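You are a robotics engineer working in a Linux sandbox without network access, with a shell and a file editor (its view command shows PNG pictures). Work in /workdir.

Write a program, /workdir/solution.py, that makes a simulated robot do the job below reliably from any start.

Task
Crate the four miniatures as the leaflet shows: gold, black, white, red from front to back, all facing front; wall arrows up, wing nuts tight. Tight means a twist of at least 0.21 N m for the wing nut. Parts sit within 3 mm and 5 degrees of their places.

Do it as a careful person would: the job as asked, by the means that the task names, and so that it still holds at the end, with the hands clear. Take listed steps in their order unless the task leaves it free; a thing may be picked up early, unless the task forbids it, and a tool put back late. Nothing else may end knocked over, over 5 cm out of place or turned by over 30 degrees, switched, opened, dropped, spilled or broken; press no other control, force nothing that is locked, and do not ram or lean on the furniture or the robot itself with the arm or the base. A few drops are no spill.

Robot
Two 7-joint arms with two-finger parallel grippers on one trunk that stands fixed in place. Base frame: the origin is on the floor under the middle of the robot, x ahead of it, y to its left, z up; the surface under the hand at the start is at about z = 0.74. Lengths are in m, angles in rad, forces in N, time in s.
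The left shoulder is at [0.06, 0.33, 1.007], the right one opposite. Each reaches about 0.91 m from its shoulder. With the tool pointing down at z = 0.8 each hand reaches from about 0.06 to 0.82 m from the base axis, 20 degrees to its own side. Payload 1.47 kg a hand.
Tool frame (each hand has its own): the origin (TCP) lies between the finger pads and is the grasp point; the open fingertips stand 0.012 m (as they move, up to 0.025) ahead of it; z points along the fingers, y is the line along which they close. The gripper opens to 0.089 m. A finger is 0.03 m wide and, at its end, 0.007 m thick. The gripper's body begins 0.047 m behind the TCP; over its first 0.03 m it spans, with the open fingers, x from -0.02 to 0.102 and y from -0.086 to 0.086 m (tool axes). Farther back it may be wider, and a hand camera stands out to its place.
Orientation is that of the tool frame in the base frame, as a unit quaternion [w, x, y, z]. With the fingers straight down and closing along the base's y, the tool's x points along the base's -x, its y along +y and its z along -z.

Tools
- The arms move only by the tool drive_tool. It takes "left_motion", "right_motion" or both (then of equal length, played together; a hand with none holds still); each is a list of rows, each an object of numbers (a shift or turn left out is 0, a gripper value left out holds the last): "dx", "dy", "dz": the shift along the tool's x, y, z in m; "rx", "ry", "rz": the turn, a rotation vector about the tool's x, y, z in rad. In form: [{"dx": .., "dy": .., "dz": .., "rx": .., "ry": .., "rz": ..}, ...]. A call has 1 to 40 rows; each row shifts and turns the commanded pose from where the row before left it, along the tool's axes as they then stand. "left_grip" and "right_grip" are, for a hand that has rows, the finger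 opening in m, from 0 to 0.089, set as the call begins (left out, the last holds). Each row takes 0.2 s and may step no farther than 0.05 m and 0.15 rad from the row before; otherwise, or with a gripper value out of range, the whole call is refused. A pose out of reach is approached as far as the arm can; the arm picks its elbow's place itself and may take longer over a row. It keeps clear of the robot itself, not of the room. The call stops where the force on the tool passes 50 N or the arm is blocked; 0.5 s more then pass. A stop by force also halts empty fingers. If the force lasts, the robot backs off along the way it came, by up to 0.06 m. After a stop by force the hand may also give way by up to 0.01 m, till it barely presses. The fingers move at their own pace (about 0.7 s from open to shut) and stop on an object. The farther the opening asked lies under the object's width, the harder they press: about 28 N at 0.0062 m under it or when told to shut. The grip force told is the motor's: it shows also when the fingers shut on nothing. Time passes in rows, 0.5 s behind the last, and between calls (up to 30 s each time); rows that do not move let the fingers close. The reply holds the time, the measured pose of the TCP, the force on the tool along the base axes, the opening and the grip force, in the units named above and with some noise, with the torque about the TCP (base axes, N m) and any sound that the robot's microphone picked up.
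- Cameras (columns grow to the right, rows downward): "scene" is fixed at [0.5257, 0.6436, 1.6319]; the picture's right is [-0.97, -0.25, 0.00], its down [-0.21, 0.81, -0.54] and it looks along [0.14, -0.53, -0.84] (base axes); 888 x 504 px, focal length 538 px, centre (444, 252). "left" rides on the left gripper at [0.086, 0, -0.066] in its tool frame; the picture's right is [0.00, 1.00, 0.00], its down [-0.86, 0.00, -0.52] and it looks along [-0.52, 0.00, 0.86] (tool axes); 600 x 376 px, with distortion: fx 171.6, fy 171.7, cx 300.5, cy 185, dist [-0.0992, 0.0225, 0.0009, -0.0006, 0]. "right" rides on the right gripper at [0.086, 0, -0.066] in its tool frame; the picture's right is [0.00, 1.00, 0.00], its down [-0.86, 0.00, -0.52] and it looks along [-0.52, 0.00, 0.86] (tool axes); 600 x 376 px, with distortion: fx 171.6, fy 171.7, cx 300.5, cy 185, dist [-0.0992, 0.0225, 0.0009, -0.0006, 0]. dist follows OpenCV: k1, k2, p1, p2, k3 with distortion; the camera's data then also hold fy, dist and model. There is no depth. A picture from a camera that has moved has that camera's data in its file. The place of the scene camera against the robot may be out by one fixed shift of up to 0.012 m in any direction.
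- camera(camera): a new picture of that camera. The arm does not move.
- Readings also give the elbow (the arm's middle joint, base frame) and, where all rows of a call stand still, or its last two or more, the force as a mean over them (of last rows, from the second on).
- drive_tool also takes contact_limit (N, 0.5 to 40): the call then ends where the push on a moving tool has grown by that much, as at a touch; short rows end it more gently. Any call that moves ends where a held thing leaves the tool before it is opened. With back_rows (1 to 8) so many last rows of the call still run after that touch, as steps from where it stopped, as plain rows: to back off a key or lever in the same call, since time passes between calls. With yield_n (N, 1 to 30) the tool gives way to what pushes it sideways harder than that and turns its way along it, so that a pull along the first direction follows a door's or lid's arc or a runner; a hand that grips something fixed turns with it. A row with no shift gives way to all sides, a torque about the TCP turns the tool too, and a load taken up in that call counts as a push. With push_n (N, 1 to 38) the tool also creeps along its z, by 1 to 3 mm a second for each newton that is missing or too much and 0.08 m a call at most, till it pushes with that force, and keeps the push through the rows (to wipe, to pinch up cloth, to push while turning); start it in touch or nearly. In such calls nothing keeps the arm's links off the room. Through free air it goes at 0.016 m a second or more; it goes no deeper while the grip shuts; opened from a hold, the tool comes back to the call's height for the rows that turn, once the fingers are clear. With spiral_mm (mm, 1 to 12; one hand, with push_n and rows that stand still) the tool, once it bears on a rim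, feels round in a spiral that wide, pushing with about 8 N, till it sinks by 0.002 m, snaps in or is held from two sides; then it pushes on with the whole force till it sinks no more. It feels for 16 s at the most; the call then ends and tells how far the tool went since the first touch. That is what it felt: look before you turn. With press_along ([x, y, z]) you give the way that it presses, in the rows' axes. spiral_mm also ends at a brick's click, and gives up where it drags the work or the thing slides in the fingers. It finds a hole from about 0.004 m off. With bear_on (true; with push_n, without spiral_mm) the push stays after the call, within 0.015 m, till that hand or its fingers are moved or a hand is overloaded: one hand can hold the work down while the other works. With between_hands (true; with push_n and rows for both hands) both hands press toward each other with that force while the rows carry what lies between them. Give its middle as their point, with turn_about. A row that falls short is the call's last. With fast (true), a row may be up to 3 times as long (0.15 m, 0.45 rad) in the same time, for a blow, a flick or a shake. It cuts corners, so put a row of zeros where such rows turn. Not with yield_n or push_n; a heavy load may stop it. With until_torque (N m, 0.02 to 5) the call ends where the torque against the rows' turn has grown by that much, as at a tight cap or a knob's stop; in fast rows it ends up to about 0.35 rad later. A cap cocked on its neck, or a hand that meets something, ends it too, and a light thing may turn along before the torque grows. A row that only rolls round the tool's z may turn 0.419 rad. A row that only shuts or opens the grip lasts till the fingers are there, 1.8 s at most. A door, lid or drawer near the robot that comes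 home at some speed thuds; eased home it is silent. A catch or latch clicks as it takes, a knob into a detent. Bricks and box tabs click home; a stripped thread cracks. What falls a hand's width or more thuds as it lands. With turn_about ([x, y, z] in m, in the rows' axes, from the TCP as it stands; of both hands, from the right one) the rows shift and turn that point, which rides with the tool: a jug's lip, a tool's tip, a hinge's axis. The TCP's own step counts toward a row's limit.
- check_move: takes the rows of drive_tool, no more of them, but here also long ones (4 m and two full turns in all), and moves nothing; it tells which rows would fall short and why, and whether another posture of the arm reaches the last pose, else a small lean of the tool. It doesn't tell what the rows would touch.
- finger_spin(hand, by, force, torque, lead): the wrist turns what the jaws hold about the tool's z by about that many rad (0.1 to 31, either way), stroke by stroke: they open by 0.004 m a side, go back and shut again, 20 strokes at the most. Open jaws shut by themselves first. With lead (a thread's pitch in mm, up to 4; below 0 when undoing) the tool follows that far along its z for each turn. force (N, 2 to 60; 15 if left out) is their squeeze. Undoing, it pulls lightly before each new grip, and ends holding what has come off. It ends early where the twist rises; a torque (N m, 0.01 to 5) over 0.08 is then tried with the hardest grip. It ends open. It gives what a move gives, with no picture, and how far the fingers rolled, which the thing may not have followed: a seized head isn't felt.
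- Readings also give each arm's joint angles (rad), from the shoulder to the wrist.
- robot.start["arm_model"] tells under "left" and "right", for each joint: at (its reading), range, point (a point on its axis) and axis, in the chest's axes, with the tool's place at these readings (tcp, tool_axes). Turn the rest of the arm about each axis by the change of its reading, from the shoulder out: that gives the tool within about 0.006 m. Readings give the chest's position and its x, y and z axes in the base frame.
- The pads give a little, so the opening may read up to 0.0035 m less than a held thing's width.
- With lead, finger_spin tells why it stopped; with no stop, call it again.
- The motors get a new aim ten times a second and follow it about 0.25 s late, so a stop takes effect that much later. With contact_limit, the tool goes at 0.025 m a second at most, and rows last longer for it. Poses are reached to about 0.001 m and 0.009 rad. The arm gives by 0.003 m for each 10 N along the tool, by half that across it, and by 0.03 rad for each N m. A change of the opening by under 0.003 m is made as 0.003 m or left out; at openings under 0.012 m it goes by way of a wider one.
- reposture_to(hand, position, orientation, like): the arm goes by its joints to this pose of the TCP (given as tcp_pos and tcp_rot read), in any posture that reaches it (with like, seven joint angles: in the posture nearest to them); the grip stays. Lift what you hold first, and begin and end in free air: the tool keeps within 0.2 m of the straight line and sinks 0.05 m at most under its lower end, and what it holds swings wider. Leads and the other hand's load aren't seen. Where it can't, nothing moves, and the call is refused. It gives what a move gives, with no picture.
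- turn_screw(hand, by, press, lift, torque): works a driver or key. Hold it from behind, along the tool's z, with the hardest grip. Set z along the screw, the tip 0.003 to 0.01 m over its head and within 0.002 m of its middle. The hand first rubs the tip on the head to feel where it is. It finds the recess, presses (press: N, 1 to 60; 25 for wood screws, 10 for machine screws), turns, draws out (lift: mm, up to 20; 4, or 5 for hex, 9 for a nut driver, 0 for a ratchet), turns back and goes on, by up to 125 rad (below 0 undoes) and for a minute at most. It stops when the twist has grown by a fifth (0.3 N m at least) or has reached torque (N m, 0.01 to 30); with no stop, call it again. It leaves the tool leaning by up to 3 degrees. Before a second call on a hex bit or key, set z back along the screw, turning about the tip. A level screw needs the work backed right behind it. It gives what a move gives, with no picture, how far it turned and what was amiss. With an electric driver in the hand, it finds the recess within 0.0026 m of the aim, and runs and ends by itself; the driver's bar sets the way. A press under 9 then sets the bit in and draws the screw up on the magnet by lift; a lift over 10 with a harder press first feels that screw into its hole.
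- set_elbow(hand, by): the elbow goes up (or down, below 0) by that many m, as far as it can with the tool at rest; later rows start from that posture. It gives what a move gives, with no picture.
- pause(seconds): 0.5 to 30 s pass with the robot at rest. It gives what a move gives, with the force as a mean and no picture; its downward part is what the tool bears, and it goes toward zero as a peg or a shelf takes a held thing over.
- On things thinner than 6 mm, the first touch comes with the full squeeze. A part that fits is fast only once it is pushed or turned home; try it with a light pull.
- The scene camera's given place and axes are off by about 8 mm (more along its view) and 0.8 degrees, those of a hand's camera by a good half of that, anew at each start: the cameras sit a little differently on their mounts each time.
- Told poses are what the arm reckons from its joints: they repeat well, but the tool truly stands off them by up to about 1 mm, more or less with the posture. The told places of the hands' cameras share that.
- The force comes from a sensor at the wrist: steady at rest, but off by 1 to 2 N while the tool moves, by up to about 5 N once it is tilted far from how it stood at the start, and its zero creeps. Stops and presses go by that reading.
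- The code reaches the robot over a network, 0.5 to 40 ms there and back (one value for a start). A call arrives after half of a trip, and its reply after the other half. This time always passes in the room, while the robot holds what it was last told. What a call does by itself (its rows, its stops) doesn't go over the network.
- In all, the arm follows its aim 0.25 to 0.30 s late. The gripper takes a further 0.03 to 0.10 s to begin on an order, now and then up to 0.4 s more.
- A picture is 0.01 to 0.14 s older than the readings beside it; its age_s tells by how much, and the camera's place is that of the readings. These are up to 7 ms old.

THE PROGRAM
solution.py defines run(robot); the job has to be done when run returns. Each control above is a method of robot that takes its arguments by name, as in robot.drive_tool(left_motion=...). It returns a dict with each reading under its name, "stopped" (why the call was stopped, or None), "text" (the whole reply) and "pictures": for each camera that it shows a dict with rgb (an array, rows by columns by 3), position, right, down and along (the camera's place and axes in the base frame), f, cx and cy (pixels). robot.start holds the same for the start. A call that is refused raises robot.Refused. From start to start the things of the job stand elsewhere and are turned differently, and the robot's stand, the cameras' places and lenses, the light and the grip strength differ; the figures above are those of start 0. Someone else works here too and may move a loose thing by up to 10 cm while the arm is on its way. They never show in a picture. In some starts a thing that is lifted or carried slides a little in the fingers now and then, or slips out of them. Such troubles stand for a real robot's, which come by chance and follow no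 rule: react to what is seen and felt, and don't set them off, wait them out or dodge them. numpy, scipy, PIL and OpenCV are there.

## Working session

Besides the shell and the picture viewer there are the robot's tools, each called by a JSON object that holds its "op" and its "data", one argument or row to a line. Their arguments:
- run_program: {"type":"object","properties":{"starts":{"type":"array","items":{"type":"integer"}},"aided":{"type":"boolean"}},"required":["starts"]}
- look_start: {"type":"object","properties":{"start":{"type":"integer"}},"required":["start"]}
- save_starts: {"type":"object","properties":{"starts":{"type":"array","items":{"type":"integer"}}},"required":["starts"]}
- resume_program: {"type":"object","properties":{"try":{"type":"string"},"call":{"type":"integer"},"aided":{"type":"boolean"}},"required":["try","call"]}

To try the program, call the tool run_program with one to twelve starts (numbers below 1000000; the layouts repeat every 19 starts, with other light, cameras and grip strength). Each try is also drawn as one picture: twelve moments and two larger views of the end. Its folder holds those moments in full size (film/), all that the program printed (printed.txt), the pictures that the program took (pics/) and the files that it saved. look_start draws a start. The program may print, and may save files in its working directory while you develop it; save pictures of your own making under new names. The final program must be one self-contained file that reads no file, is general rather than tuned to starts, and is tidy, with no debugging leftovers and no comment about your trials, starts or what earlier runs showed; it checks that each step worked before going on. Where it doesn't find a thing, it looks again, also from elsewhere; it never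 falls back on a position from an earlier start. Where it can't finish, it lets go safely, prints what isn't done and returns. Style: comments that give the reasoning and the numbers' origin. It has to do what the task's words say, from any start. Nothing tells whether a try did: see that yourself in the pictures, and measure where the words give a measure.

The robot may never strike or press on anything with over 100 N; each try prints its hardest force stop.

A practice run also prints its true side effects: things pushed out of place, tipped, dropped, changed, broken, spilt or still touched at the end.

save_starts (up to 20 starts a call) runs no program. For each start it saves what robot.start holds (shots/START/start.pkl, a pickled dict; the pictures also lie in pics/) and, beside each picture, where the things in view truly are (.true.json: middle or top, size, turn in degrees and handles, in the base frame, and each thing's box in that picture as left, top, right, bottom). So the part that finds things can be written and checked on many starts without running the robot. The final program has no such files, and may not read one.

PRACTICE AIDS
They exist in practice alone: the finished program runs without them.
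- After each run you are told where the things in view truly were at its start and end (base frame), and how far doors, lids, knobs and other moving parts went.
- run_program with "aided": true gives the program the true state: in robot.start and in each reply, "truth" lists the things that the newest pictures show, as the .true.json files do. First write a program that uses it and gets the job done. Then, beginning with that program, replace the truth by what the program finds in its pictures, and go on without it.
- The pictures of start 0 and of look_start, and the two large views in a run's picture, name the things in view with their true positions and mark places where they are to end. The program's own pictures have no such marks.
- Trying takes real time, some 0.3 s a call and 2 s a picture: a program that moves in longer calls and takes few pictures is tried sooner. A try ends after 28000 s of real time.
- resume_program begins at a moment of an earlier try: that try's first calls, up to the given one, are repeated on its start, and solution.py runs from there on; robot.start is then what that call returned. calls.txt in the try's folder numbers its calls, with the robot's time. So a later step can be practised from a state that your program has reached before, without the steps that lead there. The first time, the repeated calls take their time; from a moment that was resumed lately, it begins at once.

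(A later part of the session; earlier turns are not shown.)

```bash
cd /workdir && cat src/80_handle.py
```

```text
# ------------------------------------------------------------------ handling parts

# How far over their seats (mm) two kinds of part are let go.  A wall slides home in its grooves;
# any lower, the opening finger would shove the miniatures.  A nut slips down to where its thread takes.
LET_GO = collections.defaultdict(float, wall=9.0, nut=6.0)
# How far over its seat each kind of part first meets what guides it, in mm.
ENTRY = {"black comb": 5, "miniature": 16, "blue comb": 14, "wall": POST_TOP - FLOOR,
         "lid": STUD_TOP - POST_TOP, "batten": STUD_TOP - POST_TOP - LID_THICK,
         "nut": STUD_TOP - POST_TOP - LID_THICK - BATTEN_THICK}
# How far a fit may move the crate between two looks, a part in its seat, one in the fingers,
# and the camera of the watching arm, which truly stands up to 1 mm off its readings.
NUDGED = (0.003, 0.003, 0.001, 0.002, 0.002, 0.02)
SEATED = (0.002, 0.002, 0.002, 0.02, 0.02, 0.02)
GRIPPED = np.array((0.003, 0.0002, 0.003, 0.003, 0.04, 0.003))      # in the tool's axes
ASKEW = (0.001, 0.001, 0.001, 0.004, 0.004, 0.004)
# Aims (mm) for a part that catches on the rim of its seat; the errors of sight stay under 1.5 mm.
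FEELS = [(0, 0), (0, 0)] + [(r * np.cos(a), r * np.sin(a)) for r in (0.8, 1.5) for a in np.arange(6) * 2.4 + r]


def gripping(arm, part):
    """Whether the shut jaws stand as wide as the part.  The pads give by 3.5 mm, foam by 9 mm more."""
    width, give = part.move.hold.width, 0.014 if "comb" in part.kind else 0.004
    return max(width - give, 0.0012) < arm.opening < width + 0.0025


def between_pads(pose, hold):
    """A part's pose on the tool as the pads allow it: centred and in line with them, but slid and swung at will."""
    return nudge(as_six(pose @ hold.pose) * (1, 0, 1, 0, 1, 0)) @ inverse(hold.pose)


class Handler(Cell):
    """Takes parts up and sets them down."""

    def watch(self, worker, way, point):
        """Brings the idle arm to look on from the side: a hand's own camera sees a flat part
        only edge on, and can't tell how it has swung or slid between the pads."""
        lowest = worker.linkage.solve(way.poses[0], way.angles)
        theirs = np.vstack([worker.hull(angles) for angles in (worker.angles, lowest) if angles is not None])
        for angles in itertools.islice(self.room.watch_postures(worker.other, point, theirs), 4):
            if self.swing(worker.other, angles):
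                break
        note('   watch', not worker.other.parked, worker.other.pose[:3, 3] - point)

    def observe(self, arm):
        """The working hand's picture, and the other's if it is looking on."""
        views = [arm.look()]
        if not arm.other.parked:
            views.append(arm.other.look())
            views[1].watched, views[1].mount = views[0], copy.copy(views[1].mount)
        return views

    def follow_crate(self, views):
        """Measures the crate anew.  A true fit finds 0.7 to 0.85 of its edges, a false one under 0.6."""
        bed(self.crate, self.board)
        free = {self.crate: NUDGED, **{v.mount: ASKEW for v in views if v.watched}}
        before = [thing.pose for thing in free]
        best, poses = 0.5, before
        for yaw, reaches in [(0, (5, 3, 2))] + [(yaw, (14, 9, 5, 3, 2)) for yaw in (0, 3, -3, 6, -6)]:
            self.arrange(free, [before[0] @ turn(z=yaw * DEG)] + before[1:])
            (support, count), = fit(views, [self.crate], free, self.things, reaches)
            if support > best and count > 60:
                best, poses = support, [thing.pose for thing in free]
            if best > 0.65 or count <= 60:
                break
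        self.arrange(free, poses)
        note('   crate', '%.2f %d' % (best, count), yaw, as_six(inverse(before[0]) @ self.crate.pose) * 1000, 'views', [v.n for v in views])

    def arrange(self, things=(), poses=()):
        """Gives things these poses; what is packed goes along with the crate."""
        for thing, pose in zip(things, poses):
            thing.pose = pose
        for part in self.things:
            if part.seat is not None:
                part.pose = self.crate.pose @ part.seat

    def measure(self, part, views):
        """Measures the crate, and against it a part that is held or packed.  False if the part isn't seen."""
        self.follow_crate(views)
        if part.kind == "nut":      # too small, and hidden by the pads; it is judged by feel
            return True
        before, slack = part.pose, np.array(SEATED)
        if part.hand:
            part.pose = between_pads(part.pose, part.move.hold)
            slack = (GRIPPED.reshape(2, 3) @ np.abs(part.pose[:3, :3])).ravel()
        fit(views, [part], {part: slack}, self.things, (8, 5, 3) if part.hand else (4, 2))
        free = {self.crate: np.multiply(NUDGED, 0.5), part: slack / 2, **{v.mount: ASKEW for v in views if v.watched}}
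        support, count = fit(views, [self.crate, part], free, self.things, (2, 2))[1]
        seen = support > 0.45 and count > 30
        part.pose = part.pose if seen else before
        part.seat = None if part.hand else inverse(self.crate.pose) @ part.pose
        note('   ', part.kind, '%.2f %d' % (support, count), as_six(part.pose @ part.move.hold.pose if part.hand else part.seat) * 1000)
        self.arrange()
        return seen

    def check_hold(self, arm):
        if not gripping(arm, arm.held):
            raise Trouble(f"the {arm.held.kind} has left the fingers")

    def confirm(self, part, views):
        """Measures a part anew where it lies.  False if it isn't there."""
        if part.seat is not None:
            self.measure(part, views)
            return True
        before = part.pose
        slack = IN_RACK if part.kind in ("miniature", "wall") else slack_at_rest(part, self.board)
        (support, count), = fit(views, [part], {part: slack}, self.things, (4, 3, 2) if part.kind == "nut" else (8, 5, 3, 2))
        note('   confirm', '%.2f %d' % (support, count), as_six(inverse(before) @ part.pose) * 1000, 'views', [v.n for v in views])
        if support < 0.35 or count < 20:
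            part.pose = before
        if part.kind == "nut":
            bed(part, self.board)
        return support >= 0.35 or count < 20

    def grasp(self, part, move):
        """Shuts the fingers on a part."""
        arm, way, part.move = move.arm, move.source, move
        arm.grip(way.opening)
        self.go(arm, way.angles)
        # A last look from 60 mm up, in case someone has moved the part.
        arm.move(*way.poses[:2:-1])
        if self.confirm(part, [arm.look()]):
            tool = part.pose @ move.hold.pose
            arm.move(shift(z=0.04) @ tool)
            # A lying nut's lower wing may touch the ground, so the fingers feel for that and stay just over it.
            feel = 2.5 * MM * (part.kind == "nut" and part.pose[2, 2] < 0.7)
            if arm.move(shift(z=6 * MM) @ tool, step=5 * MM, contact_limit=6):
                if not arm.move(shift(z=-feel) @ tool, step=MM, contact_limit=4) and feel:
                    note('   ground', (arm.pose[:3, 3] - tool[:3, 3]) * 1000, arm.read('contact_force'))
                    arm.move(shift(z=MM) @ arm.aim)
            note('   down', as_six(inverse(tool) @ arm.pose) * 1000, arm.read('contact_force'), arm.reply['stopped'], 'q3 %.2f' % arm.angles[2])
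            if arm.pose[2, 3] < tool[2, 3] + 3 * MM:
                arm.grip(0)
                note('   shut %.1f' % (arm.opening * 1000), arm.read('contact_force'), arm.read('gripper_force'))
                if gripping(arm, part):
                    return
                arm.grip(way.opening)
        arm.move(shift(z=way.poses[3][2, 3] - arm.aim[2, 3]) @ arm.aim, *way.poses[3:])
        raise Missing(part)

    def pick(self, part, move):
        arm = move.arm
        self.grasp(part, move)
        part.pose = between_pads(inverse(arm.pose) @ part.pose, move.hold)
        arm.held, part.hand, part.seat = part, arm.hand, None
        if "comb" in part.kind and move.hold.width == 26 * MM:
            part.shape = comb_shape(part.kind, round(arm.opening / MM + 0.5))
        if arm.move(shift(z=0.025) @ arm.aim, step=6 * MM):
            arm.move(*move.source.poses[3:], step=0.015)
        self.check_hold(arm)

    def release(self, arm, opening):
        part = arm.held
        part.pose, part.shape, part.hand, arm.held = arm.pose @ part.pose, SHAPES[part.kind], None, None
        arm.grip(opening)
        note('   open', arm.read('contact_force'))
        arm.move(shift(z=0.02) @ arm.aim, step=5 * MM)

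    def lower(self, arm, tool, entry, beyond=4 * MM):
        """Lowers the tool by feel to a pose and a little beyond.  Returns how far above the pose it ended.
        A stop takes effect 0.25 s late, so the rows are short wherever a touch is likely."""
        rest = arm.read("contact_force")
        legs = [(entry - 4 * MM, MM), (3 * MM, 4 * MM)] if entry > 0.01 else []
        legs, eased = legs + [(-beyond, MM)], 0
        while legs and eased < 6:
            height, step = legs[0]
            if arm.move(shift(z=height) @ tool, step=step, contact_limit=4):
                legs.pop(0)
                continue
            aside = (arm.read("contact_force") - rest) * (1, 1, 0)
            note('   stop', (arm.pose[:3, 3] - tool[:3, 3]) * 1000, arm.read('contact_force') - rest)
            if np.linalg.norm(aside) < 1.5:
                break
            # It binds in its guides: give way to that, at the arm's 0.15 mm for each newton and a little more.
            tool, eased = shift(*0.25 * MM * aside) @ tool, eased + 1
        note('   lowered', (arm.pose[:3, 3] - tool[:3, 3]) * 1000, arm.read('contact_force') - rest, 'q3 %.2f' % arm.angles[2])
        return arm.pose[2, 3] - tool[2, 3]

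    def set_down(self, arm, goal, way):
        """Sets the held part down on the board."""
        part = arm.held
        self.go(arm, way.angles)
        arm.move(*way.poses[:1:-1])
        self.check_hold(arm)
        tool = goal @ inverse(part.pose)
        if arm.move(shift(z=6 * MM) @ tool, step=4 * MM, contact_limit=4):
            self.lower(arm, tool, 0)
        self.release(arm, way.opening)
        part.vague = part.kind == "nut"
        arm.move(*way.poses[2:])

    def allowance(self, kind, seat):
        """The seat, moved as the parts under it have settled within their play."""
        if kind == "miniature":
            (y0, x0), (y1, x1) = sorted(tuple(t.seat[1::-1, 3]) for t in self.parts("black comb", True))
            return shift((x0 + x1) / 2) @ seat @ turn(z=-(x1 - x0) / (y1 - y0))
        if kind == "blue comb":
            tops = [apply(t.seat, [(-seat[1, 3], 0, FRAME_HEIGHT * MM)])[0, 0] for t in self.parts("miniature", True)]
            return shift(np.mean(tops)) @ seat
        return seat

    def insert(self, part, move, seat):
        """Brings the held part into a seat (crate's frame), down to where it is let go."""
        arm, way, entry = move.arm, move.target, (ENTRY[part.kind] - LET_GO[part.kind]) * MM
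        self.go(arm, way.angles)
        self.check_hold(arm)
        if part.kind != "nut":
            self.watch(arm, way, apply(move.goal, (0, 0, entry)))
        self.measure(part, self.observe(arm))
        for feel in FEELS:
            def aim():
                place = shift(*np.array(feel) * MM, LET_GO[part.kind] * MM) @ self.allowance(part.kind, seat)
                return self.crate.pose @ place @ inverse(part.pose)

            above = [pose for pose in way.poses[::-1] if arm.aim[2, 3] > pose[2, 3] > aim()[2, 3] + entry + 0.03]
            arm.move(*above, shift(z=entry + 8 * MM) @ aim(), step=0.015)
            self.check_hold(arm)
            self.measure(part, self.observe(arm))
            tool = arm.centre(shift(z=entry + 3 * MM) @ aim()) @ aim()
            if self.lower(arm, tool, entry, 0 if part.kind == "wall" else 4 * MM) < min(3 * MM, 0.6 * entry):
                note('   feel', feel)
                return
            arm.move(shift(z=tool[2, 3] + entry + 6 * MM - arm.aim[2, 3]) @ arm.aim, step=8 * MM)
        arm.move(*[pose for pose in way.poses if pose[2, 3] > arm.aim[2, 3]])
        raise Trouble(f"the {part.kind} doesn't go in")

    def leave(self, part, move):
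        """Lets go of a part in its seat and measures how it sits."""
        arm, way = move.arm, move.target
        self.release(arm, way.opening)
        arm.move(*way.poses[2:])
        part.seat = inverse(self.crate.pose) @ shift(z=-LET_GO[part.kind] * MM) @ part.pose
        self.measure(part, self.observe(arm))

    def drag(self, part, offset):
        """Slides the crate over the mat, held by one of its own parts."""
        move = self.room.best_move(part, part.pose, [shift(*offset) @ part.pose])
        if not move:
            raise Trouble("the crate can't be slid")
        arm = move.arm
        self.grasp(part, move)
        start = arm.pose
        arm.move(shift(*offset) @ arm.aim, step=4 * MM, contact_limit=15)
        note('   dragged', offset, arm.pose[:3, 3] - start[:3, 3], arm.read('contact_force'), arm.read('moment'), arm.opening, arm.reply['stopped'])
        self.arrange([self.crate], [shift(*(arm.pose - start)[:2, 3]) @ self.crate.pose])
        arm.grip(move.target.opening)
        arm.move(shift(z=0.05) @ arm.aim, step=0.01)
        arm.move(*move.target.poses[3:])
        self.follow_crate([arm.look()])


# ------------------------------------------------------------------ screwing a nut down

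# Open by 19 mm, the fingers make a fork that clears the nut's body by 3 mm a side and meets the wings
# after 0.55 rad.  The fingertips go in at 4 mm over the batten, and back over the wings at 27 mm.
FORK, PLAY, FORK_LOW, FORK_HIGH = 0.019, 0.55, 4.0, 27.0
# A stroke runs this far to each side of the middle of the wrist's range, which leaves 1.1 rad for tightening.
STROKE = (np.pi + PLAY) / 2
# Torques in N m: a nut runs at 0.03; the task asks 0.21, and the reading is good to about 0.03.
SNUG, TIGHT = 0.1, 0.3


class Fastener(Handler):
    def spanner(self, arm, nut, height, roll):
        """The upright tool over a nut's stud; at roll 0 the wrist is in the middle of its range."""
        stud = apply(self.crate.pose, nut.seat[:3, 3])
        x, y, _ = stud - arm.linkage.shoulder
        return pointing_down(stud + (0, 0, height * MM + tip_reach(FORK)), np.arctan2(y, x) - roll)

    def roll_of(self, arm, nut, pose):
        return wrap(yaw_of(self.spanner(arm, nut, 0, 0)) - yaw_of(pose))

    def start_thread(self, arm, nut, seat):
        """A third of a turn under a light push (1 mm of the arm's give is 3 N) makes the thread take."""
        nut.seat = seat
        arm.move(shift(z=-MM) @ arm.aim)
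        arm.roll(min(2.1, 2.8 - self.roll_of(arm, nut, arm.aim)), 0.2, until_torque=2 * SNUG)
        note('   started', arm.pose[:3, 3] * 1000, arm.read('contact_force'), arm.read('moment'), arm.opening, arm.reply['stopped'])
        self.release(arm, FORK)
        self.mark_wings(nut, arm.aim)

    def mark_wings(self, nut, pose):
        nut.seat = flat(*nut.seat[:3, 3], yaw_of(inverse(self.crate.pose) @ pose))
        self.arrange()

    def engage(self, arm, nut):
        """Winds the wrist back over the wings and lowers the fork round them.  Returns the roll."""
        for error in (0, 0.5, -0.5, 1.0, -1.0, 1.5):
            roll = (self.roll_of(arm, nut, nut.pose) + error + 2.4) % np.pi - 2.4
            now, high = self.roll_of(arm, nut, arm.aim), self.spanner(arm, nut, FORK_HIGH, roll)
            arm.move(self.spanner(arm, nut, FORK_HIGH, now))
            # With each roll the elbow drifts; a swing sets it upright again.
            angles = arm.linkage.solve(high) if abs(arm.angles[2]) > 0.25 else None
            if angles is None or not arm.swing(angles):
                arm.roll(roll - now)
            if error:
                self.follow_crate([arm.look()])
            if arm.move(self.spanner(arm, nut, FORK_LOW, roll), step=5 * MM, contact_limit=4):
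                return roll
            note('   fork blocked', arm.pose[:3, 3] * 1000 - nut.pose[:3, 3] * 1000, arm.read('contact_force'), arm.reply['stopped'])
        raise Trouble("the fingers don't go round the nut")

    def screw_down(self, arm, nut):
        """Half a turn a stroke till the nut is snug, which takes six turns; then it is tightened."""
        while nut.turns < 10:
            roll = self.engage(arm, nut)
            idle = arm.read("moment")[2]
            ran = arm.roll(STROKE - roll, until_torque=SNUG)
            end = self.roll_of(arm, nut, arm.aim)
            nut.turns += max(end - PLAY - roll, 0.1) / (2 * np.pi)
            self.mark_wings(nut, arm.aim @ turn(z=-PLAY))
            note('   stroke %.2f' % nut.turns, 'roll %.2f %.2f' % (roll, end), arm.pose[:3, 3] * 1000, arm.read('contact_force'), arm.read('moment'), arm.opening, 'q3 %.2f' % arm.angles[2], ran)
            if not ran and self.tighten(arm, nut, idle):
                return
        raise Trouble("the nut doesn't take on its thread")

    def tighten(self, arm, nut, idle):
        """Open jaws would be prised apart, so they shut on the nut's body, and the wings come to bear on the pads.
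        The torque is read at rest after each small step; it rises by 5 N m a rad at the most."""
        arm.roll(-0.3)
        arm.grip(0)
        torque, steps = 0.0, 0
        while torque < TIGHT and self.roll_of(arm, nut, arm.aim) < 2.85 and steps < 30:
            arm.roll(np.clip((TIGHT + 0.04 - torque) / 5, 0.015, 0.06))
            torque, steps = arm.read("moment")[2] - idle, steps + 1
            note('   torque %.2f' % torque, 'roll %.3f' % self.roll_of(arm, nut, arm.pose), arm.read('contact_force'), arm.opening)
        # Across the shut pads the wings stand 0.3 rad behind.
        self.mark_wings(nut, arm.aim @ turn(z=-0.3))
        arm.roll(-0.1)
        arm.grip(FORK)
        arm.roll(-0.2)
        return torque >= TIGHT
```

```bash
cd /workdir && cat src/10_geometry.py src/40_arm.py
```

```text
"""Crates four framed miniatures as the leaflet shows.

Leaflet order: black combs, miniatures, blue combs, walls, lid, battens, wing nuts.

Every part has a small solid model.  The hand cameras are calibrated against the
crate and their own fingers, and a part's pose comes from fitting its model's edges
to the pictures: where it lies, how it sits in the fingers, and where it ended up.
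The crate stands loose and slides under about 2 N, so it is measured anew before
each placement and parts are lowered by feel.

Lengths are in m; sizes of parts are written in mm and were measured from rectified
close-ups.  A pose is a 4x4 matrix.
"""
import collections
import copy
import functools
import itertools

import cv2
import numpy as np
from scipy.spatial import ConvexHull
from scipy.spatial.transform import Rotation

MM = 0.001
DEG = np.pi / 180


# ------------------------------------------------------------------ poses

def shift(x=0.0, y=0.0, z=0.0):
    pose = np.eye(4)
    pose[:3, 3] = x, y, z
    return pose


def turn(x=0.0, y=0.0, z=0.0):
    """The pose that turns by this rotation vector."""
    pose = np.eye(4)
    pose[:3, :3] = cv2.Rodrigues(np.array([x, y, z], float))[0]
    return pose


def nudge(six):
    """Three shifts and a rotation vector as a pose."""
    return shift(*six[:3]) @ turn(*six[3:])


def as_six(pose):
    return np.r_[pose[:3, 3], Rotation.from_matrix(pose[:3, :3]).as_rotvec()]


def inverse(pose):
    back = np.eye(4)
    back[:3, :3] = pose[:3, :3].T
    back[:3, 3] = -pose[:3, 3] @ pose[:3, :3]
    return back


def apply(pose, points):
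    return np.asarray(points, float) @ pose[:3, :3].T + pose[:3, 3]


def flat(x, y, z, yaw):
    return shift(x, y, z) @ turn(z=yaw)


def yaw_of(pose):
    return np.arctan2(pose[1, 0], pose[0, 0])


def wrap(angle):
    return (angle + np.pi) % (2 * np.pi) - np.pi


def gap(a, b):
    """Distance and angle between two poses."""
    six = as_six(inverse(a) @ b)
    return np.linalg.norm(six[:3]), np.linalg.norm(six[3:])


def unit(vectors):
    return vectors / np.maximum(np.linalg.norm(vectors, axis=-1, keepdims=True), 1e-12)


# ------------------------------------------------------------------ the arms

# The hand camera's place on the tool as the robot tells it; calibration corrects it.
TOLD_MOUNT = shift(0.0864, 0, -0.066) @ turn(-0.426, -0.4256, 1.528)
OPEN = 0.089
ROW_KEYS = ("dx", "dy", "dz", "rx", "ry", "rz")


def pointing_down(point, yaw, lean=0.0):
    """A tool pose with the camera on the side that yaw names; lean lifts that side."""
    return flat(*point, yaw) @ turn(x=np.pi) @ turn(y=lean)


def between(a, b, share):
    """The pose that far along the straight way from a to b."""
    pose = a @ turn(*share * as_six(inverse(a) @ b)[3:])
    pose[:3, 3] = a[:3, 3] + share * (b[:3, 3] - a[:3, 3])
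    return pose


class Linkage:
    """An arm's joints, from the robot's own arm model."""

    MOVING = [0, 1, 3, 4, 5, 6]     # the third joint stays at 0, which keeps the elbow upright
    STRAIGHTEST = 0.65              # the elbow is straight at 0.4 rad, and stiff to steer near it

    def __init__(self, start, hand):
        model, chest = start["arm_model"][hand], np.array(start["chest axes"]).T
        self.at, self.range = np.array(model["at"]), np.array(model["range"])
        self.points = np.array(model["point"]) @ chest.T + start["chest position"]
        self.axes = unit(np.array(model["axis"]) @ chest.T)
        self.tool = np.eye(4)
        self.tool[:3, :3] = Rotation.from_matrix(chest @ np.array(model["tool_axes"]).T).as_matrix()
        self.tool[:3, 3] = chest @ model["tcp"] + start["chest position"]
        self.shoulder = self.points[1]
        # The wrist lies behind the TCP and beside the tool's axis, at most a stretched arm from the shoulder.
        wrist = apply(inverse(self.tool), self.points[5])
        self.behind, self.beside = wrist[2], np.hypot(*wrist[:2])
        self.stretch = np.linalg.norm(self.forward(self.STRAIGHTEST * np.eye(7)[3])[1][5] - self.shoulder)
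        self.wrist_up = -np.sign(self.axes[6] @ self.tool[:3, 2])

    def forward(self, angles):
        """The tool's pose, and each joint's place and axis."""
        turned, moved = np.eye(3), np.zeros(3)
        points, axes = np.empty((7, 3)), np.empty((7, 3))
        for k, change in enumerate(angles - self.at):
            points[k], axes[k] = turned @ self.points[k] + moved, turned @ self.axes[k]
            turned = turned @ cv2.Rodrigues(self.axes[k] * change)[0]
            moved = points[k] - turned @ self.points[k]
        pose = np.eye(4)
        pose[:3, :3], pose[:3, 3] = turned @ self.tool[:3, :3], turned @ self.tool[:3, 3] + moved
        return pose, points, axes

    def bulges(self, angles):
        """Balls (middle, radius) that cover the links; the elbow's motor stands out by 0.125 m."""
        _, points, axes = self.forward(angles)
        balls = [np.r_[points[joint] + share * (points[joint + 1] - points[joint]) + side * aside * axes[axis], radius]
                 for joint, share, axis, aside, radius in ((1, 0.0, 1, 0.03, 0.07), (1, 0.6, 1, 0.02, 0.06),
                                                           (3, 0.0, 3, 0.065, 0.06), (3, 0.35, 3, 0.05, 0.05),
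                                                           (3, 0.7, 3, 0.01, 0.05), (5, 0.0, 5, 0.03, 0.052),
                                                           (5, 1.0, 5, 0.0, 0.045))
                 for side in SIDES]
        return np.array(balls + [np.r_[points[6] + up * axes[6] * self.wrist_up, 0.048] for up in (0.05, 0.1)])

    def may_reach(self, pose):
        """A quick test: the tool doesn't point upward, and the wrist is within the stretched arm's length."""
        x, y, z = apply(inverse(pose), self.shoulder)
        return pose[2, 2] < -0.3 and np.hypot(np.hypot(x, y) - self.beside, z - self.behind) < self.stretch

    def solve(self, pose, near=None):
        """The elbow-up joint angles for a pose, or None where it lies beyond safe reach."""
        if not self.may_reach(pose):
            return None
        if near is None:
            x, y, _ = pose[:3, 3] - 0.2 * pose[:3, 2] - self.shoulder
            bearing, sense = np.arctan2(y, x), np.sign(self.axes[0, 2])
            roll = wrap(bearing - np.arctan2(pose[0, 1], -pose[1, 1]))
            angles = np.array([sense * bearing, 0.2, 0, 1.7, 0, 1.2, sense * roll])
        else:
            angles = near * [1, 1, 0, 1, 1, 1, 1]
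        for _ in range(25):
            tool, points, axes = self.forward(angles)
            error = np.r_[pose[:3, 3] - tool[:3, 3], cv2.Rodrigues(pose[:3, :3] @ tool[:3, :3].T)[0].ravel()]
            if np.abs(error).max() < 2e-4:
                angles[6] = wrap(angles[6]) if near is None else angles[6]
                inside = (angles > self.range[:, 0] + 0.08) & (angles < self.range[:, 1] - 0.08)
                # A straight wrist (0 rad) would make its neighbours spin.
                return angles if inside.all() and angles[3] > self.STRAIGHTEST and angles[5] > 0.15 else None
            rates = np.c_[np.cross(axes, tool[:3, 3] - points), axes][self.MOVING].T
            step = rates.T @ np.linalg.solve(rates @ rates.T + 1e-5 * np.eye(6), error)
            angles[self.MOVING] += step * min(1, 0.4 / np.abs(step).max())
        return None


class Arm:
    """One arm with its gripper and camera."""

    def __init__(self, robot, hand):
        self.robot, self.hand, self.reply = robot, hand, robot.start
        self.linkage = Linkage(robot.start, hand)
        self.mount = Thing("mount", TOLD_MOUNT)
        # The place told with a picture is the finer one; the plain readings lie up to 1 mm off it.
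        self.offset = np.zeros(3)
        self.aim = self.pose
        self.held = self.other = None
        # Parked, the hand stands high on its own side, out of the other's way.
        self.side = np.sign(self.linkage.shoulder[1])
        self.park = self.linkage.solve(pointing_down((0.38, 0.36 * self.side, 1.07), max(self.side, 0) * 40 * DEG))
        self.parked, self.parked_hull = False, self.hull(self.park)

    def hull(self, angles):
        """Balls (middle, radius) round the links, the gripper and what it holds."""
        hand = np.array([(0, 0, -0.03, 0.07), (0, 0, -0.11, 0.07), (0.08, 0, -0.08, 0.04)])
        if self.held:
            hand = np.vstack([hand, np.r_[self.held.middle, np.linalg.norm(np.diff(self.held.shape.bounds, axis=0)) / 2]])
        hand[:, :3] = apply(self.linkage.forward(angles)[0], hand[:, :3])
        return np.vstack([self.linkage.bulges(angles), hand])

    def read(self, name):
        return np.array(self.reply[f"{self.hand}_{name}"], float)

    @property
    def pose(self):
        pose = shift(*self.read("tcp_pos") + self.offset)
        pose[:3, :3] = Rotation.from_quat(np.roll(self.read("tcp_rot"), -1)).as_matrix()
        return pose

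    @property
    def angles(self):
        return self.read("joint angles")

    @property
    def opening(self):
        return float(self.read("grip_width"))

    def drive(self, poses, opening=None, **options):
        """Leads the tool through the poses, one a row.  True if nothing stopped it."""
        for first in range(0, len(poses), 40):
            piece = poses[first:first + 40]
            rows = [dict(zip(ROW_KEYS, as_six(inverse(a) @ b).tolist()))
                    for a, b in zip([self.aim] + piece, piece)]
            if opening is not None:
                options[f"{self.hand}_grip"] = float(np.clip(opening, 0, OPEN))
            self.reply = self.robot.drive_tool(**{f"{self.hand}_motion": rows}, **options)
            # Rows count from the last commanded pose, but after a stop from where the tool is.
            distance, angle = gap(piece[-1], self.pose)
            astray = self.reply["stopped"] or distance > 6 * MM or angle > 3 * DEG
            self.aim = self.pose if astray else piece[-1]
            if astray:
                return False
        return True

    def move(self, *goals, step=0.025, **options):
        """Straight moves, ending with two still rows, which give a steady force reading."""
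        poses = [self.aim]
        for goal in goals:
            start = poses[-1]
            distance, angle = gap(start, goal)
            count = int(max(distance / step, angle / 0.1)) + 1
            poses += [between(start, goal, (k + 1) / count) for k in range(count)]
        return self.drive(poses[1:] + [poses[-1]] * 2, **options)

    def roll(self, angle, step=0.4, **options):
        """Turns the tool about its own z, clockwise as seen from the wrist."""
        count = int(abs(angle) / step) + 1
        poses = [self.aim @ turn(z=angle * (k + 1) / count) for k in range(count)]
        return self.drive(poses + [poses[-1]] * 2, **options)

    def centre(self, goal):
        """Brings the tool to a pose as exactly as it goes: the joints settle in steps of about 1 mm,
        but are read finely.  Returns the shift of the aim that this took."""
        extra = np.zeros(3)
        for _ in range(5):
            if not self.move(shift(*extra) @ goal):
                break
            off = goal[:3, 3] - self.pose[:3, 3]
            if np.linalg.norm(off[:2]) < 0.3 * MM:
                break
            extra = (extra + 0.7 * off).clip(-1.5 * MM, 1.5 * MM)
        return shift(*extra)

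    def swing(self, angles):
        """Goes to a posture by its joints.  Rows would let the elbow wander toward the room's wall."""
        goal = self.linkage.forward(angles)[0]
        quaternion = np.roll(Rotation.from_matrix(goal[:3, :3]).as_quat(), 1)
        try:
            self.reply = self.robot.reposture_to(hand=self.hand, position=(goal[:3, 3] - self.offset).tolist(),
                                                 orientation=quaternion.tolist(), like=angles.tolist())
        except self.robot.Refused:
            return False
        arrived = not self.reply["stopped"] and gap(goal, self.pose)[0] < 6 * MM
        self.aim = goal if arrived else self.pose
        return arrived

    def grip(self, opening):
        self.drive([self.aim], opening)

    def look(self):
        return self.view(self.robot.camera(camera=self.hand)["pictures"][self.hand])

    def view(self, picture):
        camera = shift(*picture["position"])
        axes = np.array([picture[k] for k in ("right", "down", "along")]).T
        camera[:3, :3] = Rotation.from_matrix(axes).as_matrix()
        tool = camera @ inverse(TOLD_MOUNT)
        change = tool[:3, 3] - self.pose[:3, 3]
        self.offset, self.aim = self.offset + change, shift(*change) @ self.aim
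        return View(picture, self.hand, self.mount, tool, self.opening)
```

```bash
cd /workdir && cat src/60_plan.py src/70_job.py
```

```text
# ------------------------------------------------------------------ planning

Hold = collections.namedtuple("Hold", "pose width cost")        # the tool in the part's frame
Way = collections.namedtuple("Way", "poses angles opening cost")  # from a grasp up into free air
Move = collections.namedtuple("Move", "arm hold source goal target")

# Where the fingers take each kind of part, in mm: its width, the heights of the fingertips over
# its underside, and the places along it; best first.  Tips stay 1.5 mm or more over what it rests on.
GRIPS = {
    "black comb": (26, (9, 13), (0, 32, -32)),
    "blue comb": (26, (16.5,), (0, 32, -32)),
    "miniature": (13, (72, 78), (0, 25, -25)),
    "wall": (5, (95,), (0, 25, -25)),
    "lid": (20, (8,), (0, 20, -20)),
    "batten": (18, (2.5,), (0, 30, -30, 62, -62)),
    "nut": (2.5, (NUT_BODY + 0.7,), (0,)),
}
FINGER = 15.0       # half a finger's width, mm


def hold_at(tips, yaw, lean, width, cost):
    """The hold that has the middle of the fingertips' edge at this point (mm)."""
    pose = pointing_down(np.array(tips) * MM, yaw, lean * DEG) @ shift(z=-tip_reach(width * MM))
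    return Hold(pose, width * MM, cost)


@functools.lru_cache(maxsize=None)
def holds(kind):
    """The ways to hold a part, best first.  A lean along the part brings far and near places into reach."""
    width, heights, places = GRIPS[kind]
    found = []
    for yaw, lean, height, along in itertools.product((0, np.pi), range(-40, 70, 10), heights, places):
        # With a lean, one corner of the tip is the lowest; it keeps that height.  A nut's round body
        # lies under the tip's middle, not under the corner.
        rise = (6.5 if kind == "nut" else FINGER) * abs(np.sin(lean * DEG))
        if kind != "nut" or abs(lean) <= 30:
            found.append(hold_at((along, 0, height + rise), yaw, lean, width,
                                 (lean / 20) ** 2 + abs(along) / 12 + heights.index(height) - lean / 400))
    # To stand a part up that lies on its side, the fingers close along it and come in aslant.
    for side, camera, slant in itertools.product(SIDES, SIDES, (35, 45, 55)):
        sine, cosine = np.sin(slant * DEG), np.cos(slant * DEG)
        if kind == "black comb":        # the middle tooth; one corner over the ground, one over the back
            y, z, width = FINGER * cosine - 11.5, FINGER * sine + COMB_BACK + 1.5, 18
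        elif kind == "nut":     # the wing tips (at z = 16), as deep in the pad's corner as the ground allows
            deep = 5.3 / (sine + cosine)
            y, z, width = (FINGER - deep) * cosine - deep * sine, 16 - (FINGER - deep) * sine - deep * cosine, 32
        else:
            continue
        found.append(hold_at((0, side * y, z), side * camera * np.pi / 2, -camera * slant, width, 6 + abs(slant - 45) / 15))
    if kind == "nut":
        # Only to lay it elsewhere, from above: by the wing tips, end to end, or by the top of its body.
        for cost, (tips, yaw, width) in enumerate([((0, -5.3, 12), 90, 32), ((0, -5.3, 4), 90, 32), ((0, -5.3, 26), 90, 32),
                                                   ((0, -5.3, 9), 0, 18), ((0, 3.5, 4), 0, 8)]):
            for side in (0, 180):
                pose = turn(x=-np.pi / 2) @ hold_at(apply(turn(x=np.pi / 2), tips), (yaw + side) * DEG, 0, width, 0).pose
                found.append(Hold(pose, width * MM, 8 + cost))
    return sorted(found, key=lambda hold: hold.cost)


class Room:
    """What is known to stand where, and ways for the arms through it."""

    ROOMY = 0.025       # kept on swings, whose exact path the robot chooses
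    CLOSE = 0.0008      # kept by the fingers on straight moves

    def __init__(self, arms):
        self.arms, self.things, self.fixtures = arms, [], []
        arms[0].other, arms[1].other = arms[::-1]

    def furnish(self, board, front, right):
        """The bench, the wall on its right, the shelves (from 1.45 m) and the leaflet.  That stands anywhere
        behind the board and leans back by more than 30 degrees, so a wedge along the board is kept free."""
        back, top = MAT[0] + BOARD_RIM + 5, (1.45 - board.pose[2, 3]) / MM
        solids = (box((front / MM, 900), (-900, 900), (-60, -BOARD_THICK), drawn=False),
                  box((-1200, 900), (right / MM - 100, right / MM), (-300, 900), drawn=False),
                  box((-900, 900), (-900, 900), (top, top + 100), drawn=False),
                  slab(((back, -BOARD_THICK), (back + 190, 300), (900, 300), (900, -BOARD_THICK)), (-300, 700), drawn=False))
        self.fixtures = [Thing("fixture", board.pose, Shape([solid])) for solid in solids]

    def near(self, low, high, skip):
        """The standing things whose bounds reach into a box."""
        return [t for t in self.things + self.fixtures if t.hand is None and t not in skip
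                and (t.extent[0] < high).all() and (t.extent[1] > low).all()]

    def clearance(self, movers, skip=(), far=ROOMY):
        """How near the (shape, pose) pairs come to anything, up to far."""
        for shape, pose in movers:
            skin = apply(pose, shape.skin)
            for thing in self.near(skin.min(0) - far, skin.max(0) + far, skip):
                far = min(far, thing.shape.clearance(apply(inverse(thing.pose), skin), far).min(),
                          shape.clearance(apply(inverse(pose) @ thing.pose, thing.shape.skin), far).min())
                if far <= 0:
                    return far
        return far

    def link_clearance(self, arm, angles, theirs):
        """How near an arm's links come to the room and to the balls round the other arm."""
        balls, least = arm.linkage.bulges(angles), self.ROOMY
        for thing in self.near(balls[:, :3].min(0) - 0.1, balls[:, :3].max(0) + 0.1, ()):
            least = min(least, (thing.shape.clearance(apply(inverse(thing.pose), balls[:, :3])) - balls[:, 3]).min())
        mine = arm.hull(angles)
        return min(least, (np.linalg.norm(mine[:, None, :3] - theirs[:, :3], axis=2) - mine[:, 3:] - theirs[:, 3]).min())

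    def posture(self, arm, tool, near=None):
        """Joint angles for a tool pose with the links clear and the other arm parked, or None.
        Folded back farther than 1.2 rad at the shoulder, the robot refuses to swing."""
        angles = arm.linkage.solve(tool, near)
        clear = angles is not None and angles[1] > -1.2 and self.link_clearance(arm, angles, arm.other.parked_hull) > 0.012
        return angles if clear else None

    def way(self, arm, part, pose, hold):
        """The way by which an arm lifts a part from this pose (or brings it there), or None."""
        tool = pose @ hold.pose
        angles = self.posture(arm, tool)
        if angles is None:
            return None
        # Under 12 mm the fingers would go by way of a wider opening.
        for cost, opening in enumerate(np.maximum(hold.width + np.array([0.014, 0.009, 0.005]), 0.013)):
            gripper = gripper_shape(opening)
            if all(self.clearance([(gripper, shift(z=z) @ tool)], [part], 0.003) > self.CLOSE for z in (0, 0.015)):
                break
        else:
            return None
        # Better an arm on its own side, with the wrist's roll far from its stops.
        cost = 0.4 * cost + 15 * max(-tool[1, 3] * arm.side - 0.12, 0) + 0.3 * max(abs(angles[6]) - 2.4, 0)
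        if part.kind == "nut" and tool[2, 3] > 0.85:        # on its stud, it will be turned clockwise
            cost += max(-arm.linkage.wrist_up * angles[6], 0)
        poses, carried, free = [tool], inverse(hold.pose), None
        inward = unit((arm.linkage.shoulder - tool[:3, 3]) * (1, 1, 0))
        while len(poses) < 20:
            # Straight up while that is in reach; then, once the part is free, up and toward the shoulder.
            for step in (np.array([0, 0, 0.02]), 0.02 * inward + (0, 0, 0.01)):
                tool = shift(*step) @ poses[-1]
                movers = [(gripper, tool), (part.shape, tool @ carried)]
                higher = self.posture(arm, tool, angles)
                if higher is not None and self.clearance(movers[:1 + step[:2].any()], [part], 0.005) > (
                        0.004 if step[:2].any() else self.CLOSE):
                    cost += 0.15 * step[:2].any()
                    break
            else:
                return free
            poses, angles = poses + [tool], higher
            if tool[2, 3] - poses[0][2, 3] > 0.075 and self.clearance(movers, [part]) >= self.ROOMY:
                free = Way(poses, angles, opening, cost)
                low = np.vstack([apply(at, shape.corners) for shape, at in movers]).min(0)
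                if not self.near(np.r_[tool[:2, 3] - 0.13, low[2] - self.ROOMY], tool[:3, 3] + 0.13, [part] + self.fixtures):
                    break
        return free

    def best_move(self, part, pose, goals, dearest=np.inf):
        """The cheapest way for one arm to take a part from this pose to one of the goals, or None."""
        best, least = None, np.inf
        for hold in holds(part.kind):
            if hold.cost >= least or hold.cost > dearest:
                break
            for arm in self.arms:
                tools = [at @ hold.pose for at in goals]
                if not arm.linkage.may_reach(pose @ hold.pose) or not any(map(arm.linkage.may_reach, tools)):
                    continue
                source = self.way(arm, part, pose, hold)
                for goal in goals if source else ():
                    target = self.way(arm, part, goal, hold)
                    if target:
                        cost = hold.cost + source.cost + target.cost + 0.1 * np.abs(source.angles - target.angles).max()
                        if cost < least and self.joins(arm, part, hold, source, target):
                            best, least = Move(arm, hold, source, goal, target), cost
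                        if len(goals) > 4:
                            break
            least -= 0.05 if best else 0        # a fair move ends the search soon
        return best

    def joins(self, arm, part, hold, source, target):
        """Whether there are routes to the one way, and with the part from there to the other."""
        empty, theirs = [(gripper_shape(source.opening), np.eye(4))], arm.other.parked_hull
        loaded = empty + [(part.shape, inverse(hold.pose))]
        return (self.route(arm, arm.park, source.angles, empty, theirs)
                and self.route(arm, source.angles, target.angles, loaded, theirs, [part]))

    def route(self, arm, start, goal, carried, theirs, skip=()):
        """Postures that lead from start to goal with room all round, or None.  carried lists the
        (shape, pose) pairs on the tool.  Raising the shoulder gives the detours."""
        def room(angles):
            tool = arm.linkage.forward(angles)[0]
            return min(self.clearance([(shape, tool @ pose) for shape, pose in carried], skip),
                       self.link_clearance(arm, angles, theirs) + 0.008)

        def free(a, b):
            count = int(np.abs((b - a) * (12, 12, 8, 10, 6, 6, 4)).max()) + 1
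            return all(room(a + (b - a) * (k + 1) / count) > needed for k in range(count))

        needed, raised = min(0.018, 0.8 * room(start), 0.8 * room(goal)), -np.eye(7)[1]
        options = [[]] + [vias for up in (0.15, -0.1, 0.3, 0.5) for vias in (
            [(start + goal) / 2 + up * raised], [start + up * raised], [goal + up * raised],
            [start + up * raised, goal + up * raised])] + [[arm.park], [start + 0.3 * raised, arm.park, goal + 0.3 * raised]]
        for vias in options:
            if all(via[1] > -1.25 for via in vias) and all(map(free, [start] + vias, vias + [goal])):
                return vias + [goal]
        return None

    def camera_posture(self, arm, point, distance, yaw):
        """A posture from which the camera looks down at a point, about as asked; or None."""
        for farther, aside, lean in itertools.product((1, 1.15, 1.35), (0, 25, -25, 55, -55), (20, 5, 35, -10, 50)):
            tool = pointing_down((0, 0, 0), yaw + aside * DEG, lean * DEG)
            camera = tool @ TOLD_MOUNT
            tool[:3, 3] = point - camera[:3, 3] - farther * distance * camera[:3, 2]
            angles = self.posture(arm, tool)
            if angles is not None and self.clearance([(gripper_shape(arm.opening), tool)]) >= self.ROOMY:
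                return angles
        return None

    def watch_postures(self, arm, point, theirs):
        """Postures, nearest first, from which the camera sees a point from the front corner on the arm's own
        side.  The hand stands upright enough to fit in there; the point lies toward the wide picture's side."""
        for distance, bearing, mirror in itertools.product((0.17, 0.2, 0.24, 0.28, 0.33), (50, 65, 35, 80), SIDES):
            yaw = np.pi - arm.side * bearing * DEG
            away = turn(z=yaw)[:3, 0]
            tool = turn(*30 * DEG * np.cross((0, 0, 1), away)) @ pointing_down((0, 0, 0), yaw + mirror * np.pi / 2, 20 * DEG)
            tool[:3, 3] = point + distance * (away + (0, 0, 0.55)) - (tool @ TOLD_MOUNT)[:3, 3]
            angles = self.posture(arm, tool)
            if (angles is not None and self.link_clearance(arm, angles, theirs) > 0.02
                    and self.clearance([(gripper_shape(arm.opening), tool)]) >= self.ROOMY):
                yield angles


# ------------------------------------------------------------------ the cell: moving about and looking

class Trouble(Exception):
    """A step did not work out."""


class Missing(Trouble):
    def __init__(self, part):
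        super().__init__(f"the {part.kind} is not where it should be")
        self.part = part


LOOSE_PARTS = {"lid": 1, "blue comb": 2, "black comb": 2, "batten": 2, "nut": 4}
# How far fits may move a camera's mount, and the board or the crate; both stand level.
MOUNT_SLACK = (0.005, 0.005, 0.005, 0.01, 0.01, 0.01)
LEVEL = (0.004, 0.004, 0.003, 0.002, 0.002, 0.02)


def note(*a): pass


class Cell:
    """The arms, and what they have found on the bench."""

    def __init__(self, robot):
        self.robot = robot
        self.arms = self.left, self.right = [Arm(robot, hand) for hand in ("left", "right")]
        self.room = Room(self.arms)
        self.things = self.room.things
        self.board = self.crate = self.edges = None

    def parts(self, kind, placed=False):
        return [t for t in self.things if t.kind == kind and (t.seat is not None) == placed]

    def swing(self, arm, angles):
        """Takes an arm to a posture past the other one as it stands.  False if it didn't get there."""
        carried = [(gripper_shape(arm.opening), np.eye(4))] + ([(arm.held.shape, arm.held.pose)] if arm.held else [])
        route = self.room.route(arm, arm.angles, angles, carried, arm.other.hull(arm.other.angles))
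        if not route:
            return False
        arrived = all(map(arm.swing, route))
        arm.parked = arrived and angles is arm.park
        return arrived

    def go(self, arm, angles):
        """Takes an arm to a posture, with the other one parked."""
        if angles is not arm.park and not arm.other.parked:
            self.go(arm.other, arm.other.park)
        for _ in range(3):
            if self.swing(arm, angles):
                return
            note('go failed', arm.hand, arm.angles, angles, arm.reply['stopped'])
            arm.parked = False
            arm.move(shift(z=0.04) @ arm.pose, contact_limit=10)
        raise Trouble(f"the {arm.hand} arm found no way")

    def look_at(self, arm, point, distance, yaw):
        """A list with one picture of a point, or with none if the arm can't look there."""
        angles = self.room.camera_posture(arm, np.array(point), distance, yaw * DEG)
        if angles is None:
            return []
        self.go(arm, angles)
        return [arm.look()]

    def scan(self, arm, spots, distance):
        """Pictures of (x, y, yaw) spots on the board."""
        return [view for x, y, yaw in spots
                for view in self.look_at(arm, apply(self.board.pose, (x, y, 0)), distance, yaw)]

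    def place_board(self, views):
        pose = find_board(views, 0.74 + BOARD_THICK * MM)
        if pose is not None:
            self.board = Thing("board", pose)
            for arm in self.arms:
                arm.mount.colour = mat_colour([v for v in views if v.hand == arm.hand], self.board)
            self.edges = bench_edges(views, self.board)
            self.room.furnish(self.board, *self.edges)
        return pose is not None

    def chart(self, views, cell, around=None):
        """A chart of the bench, or of 0.25 m of it round a point, and where on it something can lie."""
        xs, ys = (self.edges[0] - 0.05, 0.27), (self.edges[1], 0.47)
        if around is not None:
            xs, ys = (np.clip(np.add(at, (-0.25, 0.25)), *limits)
                      for at, limits in zip(apply(inverse(self.board.pose), around), (xs, ys)))
        known = [t for t in self.things if t is not self.board and t.hand is None]
        chart = Chart(self.board.pose, xs, ys, cell, views, known)
        return chart, known, (chart.xs[:, None] > self.edges[0] + 0.005) & (chart.xs[:, None] < 0.2) & (chart.ys > self.edges[1] + 0.02)

    def find(self, kind, views, count, around=None):
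        """Up to that many parts of a kind that are not known yet."""
        chart, known, allowed = self.chart(views, 2 * MM if kind == "nut" else 3 * MM, around)
        if kind == "nut":
            return [nut for score, nut in search_nuts(chart, self.board, known, allowed, count)[:count] if score > 0.18]
        return search(kind, chart, self.board, known + [self.board], allowed, count)

    def survey(self):
        """Finds the board, calibrates the cameras on it and on the crate, and finds all parts."""
        views = [arm.view(self.robot.start["pictures"][arm.hand]) for arm in self.arms]
        if not self.place_board(views):
            for arm in self.arms:
                arm.swing(arm.park)
                views.append(arm.look())
            if not self.place_board(views):
                raise Trouble("the board is not in sight")
        # Until the parts are known, all over the board counts as taken up to the studs' height.
        self.things.append(Thing("fixture", self.board.pose, Shape([box((-200, 200), (-500, 430), (0, 140), drawn=False)])))
        views += self.scan(self.right, [(0, -0.25, 0)], 0.42) + self.scan(self.left, [(0, 0.25, 0)], 0.42)
        self.place_board(views)
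        racked = [Thing(kind, pose) for kind in ("miniature", "wall") for pose in rack_places(kind, self.board)]
        self.things[:] = [self.board] + racked
        self.crate = self.spot_crate(views)
        self.things.append(self.crate)
        views += self.scan(self.left, [(0.04, 0.27, 0), (-0.06, 0.27, 0)], 0.32)
        middle = apply(self.crate.pose, (0, 0, 0.06))
        for arm, yaws in ((self.left, (70, 0, -100)), (self.right, (100, 0, -70))):
            views += [view for yaw in yaws for view in self.look_at(arm, middle - (0.04, 0, 0), 0.26, yaw)]
        self.calibrate(views[2:])
        views += self.scan(self.right, [(-0.09, -0.16, 0), (0.08, -0.2, 20), (0.06, -0.4, 20), (-0.09, -0.4, 0)], 0.28)
        self.sort_racks(racked, views[2:])
        self.find_loose(views[2:], LOOSE_PARTS)
        self.refine(views[2:])

    def spot_crate(self, views):
        """The crate's floor is a wooden square like the lid, but lies nearer the board's middle."""
        chart, _, allowed = self.chart(views, 4 * MM)
        wood, shown = chart.draw(lambda view: [likeness(view, "wood", "bench")], FLOOR * MM)
        (score, place), = chart.rectangles(wood, 1 - wood, shown, (0.176, 0.176), np.arange(-20, 21, 4) * DEG,
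                                           (np.abs(chart.xs[:, None]) < 0.1) & (np.abs(chart.ys) < 0.12), 1)
        note('crate', score, as_six(inverse(self.board.pose) @ place) * 1000)
        if score < 0.15:
            raise Trouble("the crate is not in sight")
        return Thing("crate", place)

    def calibrate(self, views):
        """The mounts are up to 20 mm off.  Crate and board bring them close; only then are the fingers,
        which lie so near that they shift by many pixels, found where the model has them."""
        free = {self.crate: LEVEL, self.board: LEVEL, **{arm.mount: MOUNT_SLACK for arm in self.arms}}
        known = [self.crate, self.board]
        for targets, reaches in ((known, (14, 9, 5, 3)), (known + [v.gripper for v in views], (8, 5, 3, 2))):
            support = fit(views, targets, free, self.things, reaches)
        note('calibrated', np.round([s[0] for s in support], 2), [as_six(inverse(TOLD_MOUNT) @ a.mount.pose) * 1000 for a in self.arms])
        if min(support[0][0], support[1][0]) < 0.5:
            raise Trouble("the cameras could not be calibrated")
        self.edges = bench_edges(views, self.board)
        self.room.furnish(self.board, *self.edges)

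    def sort_racks(self, racked, views):
        places = [pose for kind in ("miniature", "wall") for pose in rack_places(kind, self.board)]
        for part, part.pose in zip(racked, places):
            near = nearest_views(views, part.middle, 4)
            support = fit(near, [part], {part: IN_RACK}, self.things)[0][0]
            if part.kind == "miniature":
                part.colour = frame_colour(part, near, self.things)
            note(part.kind, part.colour, round(support, 2))

    def find_loose(self, views, counts):
        """Finds the parts that lie about; for any that are missing, it looks again from elsewhere."""
        for spots in ([], [(-0.14, -0.05, 40), (-0.14, -0.3, -40), (0.1, -0.3, 50), (0, -0.48, -30)], [(-0.14, 0.15, 0), (0, 0.3, 40)]):
            for x, y, yaw in spots:
                views = views + self.scan(self.right if y < 0 else self.left, [(x, y, yaw)], 0.25)
            missing = {kind: count - sum(t.kind == kind for t in self.things) for kind, count in counts.items()}
            for kind, count in missing.items():
                found = self.find(kind, views, count) if count else []
                self.things += found
                missing[kind] -= len(found)
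            note('missing', missing)
            if not any(missing.values()):
                return

    def refine(self, views):
        """All parts and both mounts together: the more is seen from different places, the better the mounts."""
        parts = [t for t in self.things if t.kind in GRIPS and t.kind != "nut"]
        free = {t: IN_RACK if t.kind in ("miniature", "wall") else slack_at_rest(t, self.board) for t in parts}
        free.update({self.crate: LEVEL, self.board: LEVEL, **{arm.mount: MOUNT_SLACK for arm in self.arms}})
        fit(views, parts + [self.crate, self.board] + [v.gripper for v in views], free, self.things, (3, 2))
        for thing in parts + [self.crate]:
            bed(thing, self.board)
        note('refined', [as_six(inverse(TOLD_MOUNT) @ a.mount.pose) * 1000 for a in self.arms])

    def nearer_arm(self, point):
        return self.left if point[1] > 0.05 else self.right

    def look_closer(self, nut):
        """From 0.15 m a pixel is 1 mm, which a nut needs."""
        arm = self.nearer_arm(nut.middle)
        views = [view for yaw in (0, 70, -70) for view in self.look_at(arm, nut.middle, 0.15, yaw)]
        others = [t for t in self.things if t not in (nut, self.board) and t.hand is None]
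        score, found = settle_nut(shift(*nut.middle), views, self.board, others) if views else (1, nut)
        note('   closer %.2f' % score, nut.middle * 1000, '->', found.middle * 1000, 'x', found.pose[:3, 0], 'z', found.pose[:3, 2], [v.n for v in views])
        if score < 0.18:
            raise Missing(nut)
        nut.pose, nut.vague = found.pose, False
        bed(nut, self.board)

    def seek(self, part):
        """Looks for a part that has been moved or has fallen: round its last place, then all over the bench."""
        self.things.remove(part)
        place = np.r_[part.middle[:2], self.board.pose[2, 3]]
        views = [view for offset, yaw in (((0, 0, 0), 0), ((-0.04, -0.07, 0), 50), ((-0.04, 0.07, 0), -50))
                 for view in self.look_at(self.nearer_arm(place), place + offset, 0.26, yaw)]
        if part.kind in LOOSE_PARTS:
            self.things += self.find(part.kind, views, 1, place)
            self.find_loose(views, {part.kind: LOOSE_PARTS[part.kind]})
        note('SOUGHT', part.kind, part.middle * 1000, [t.middle * 1000 for t in self.parts(part.kind)], [v.n for v in views])
```

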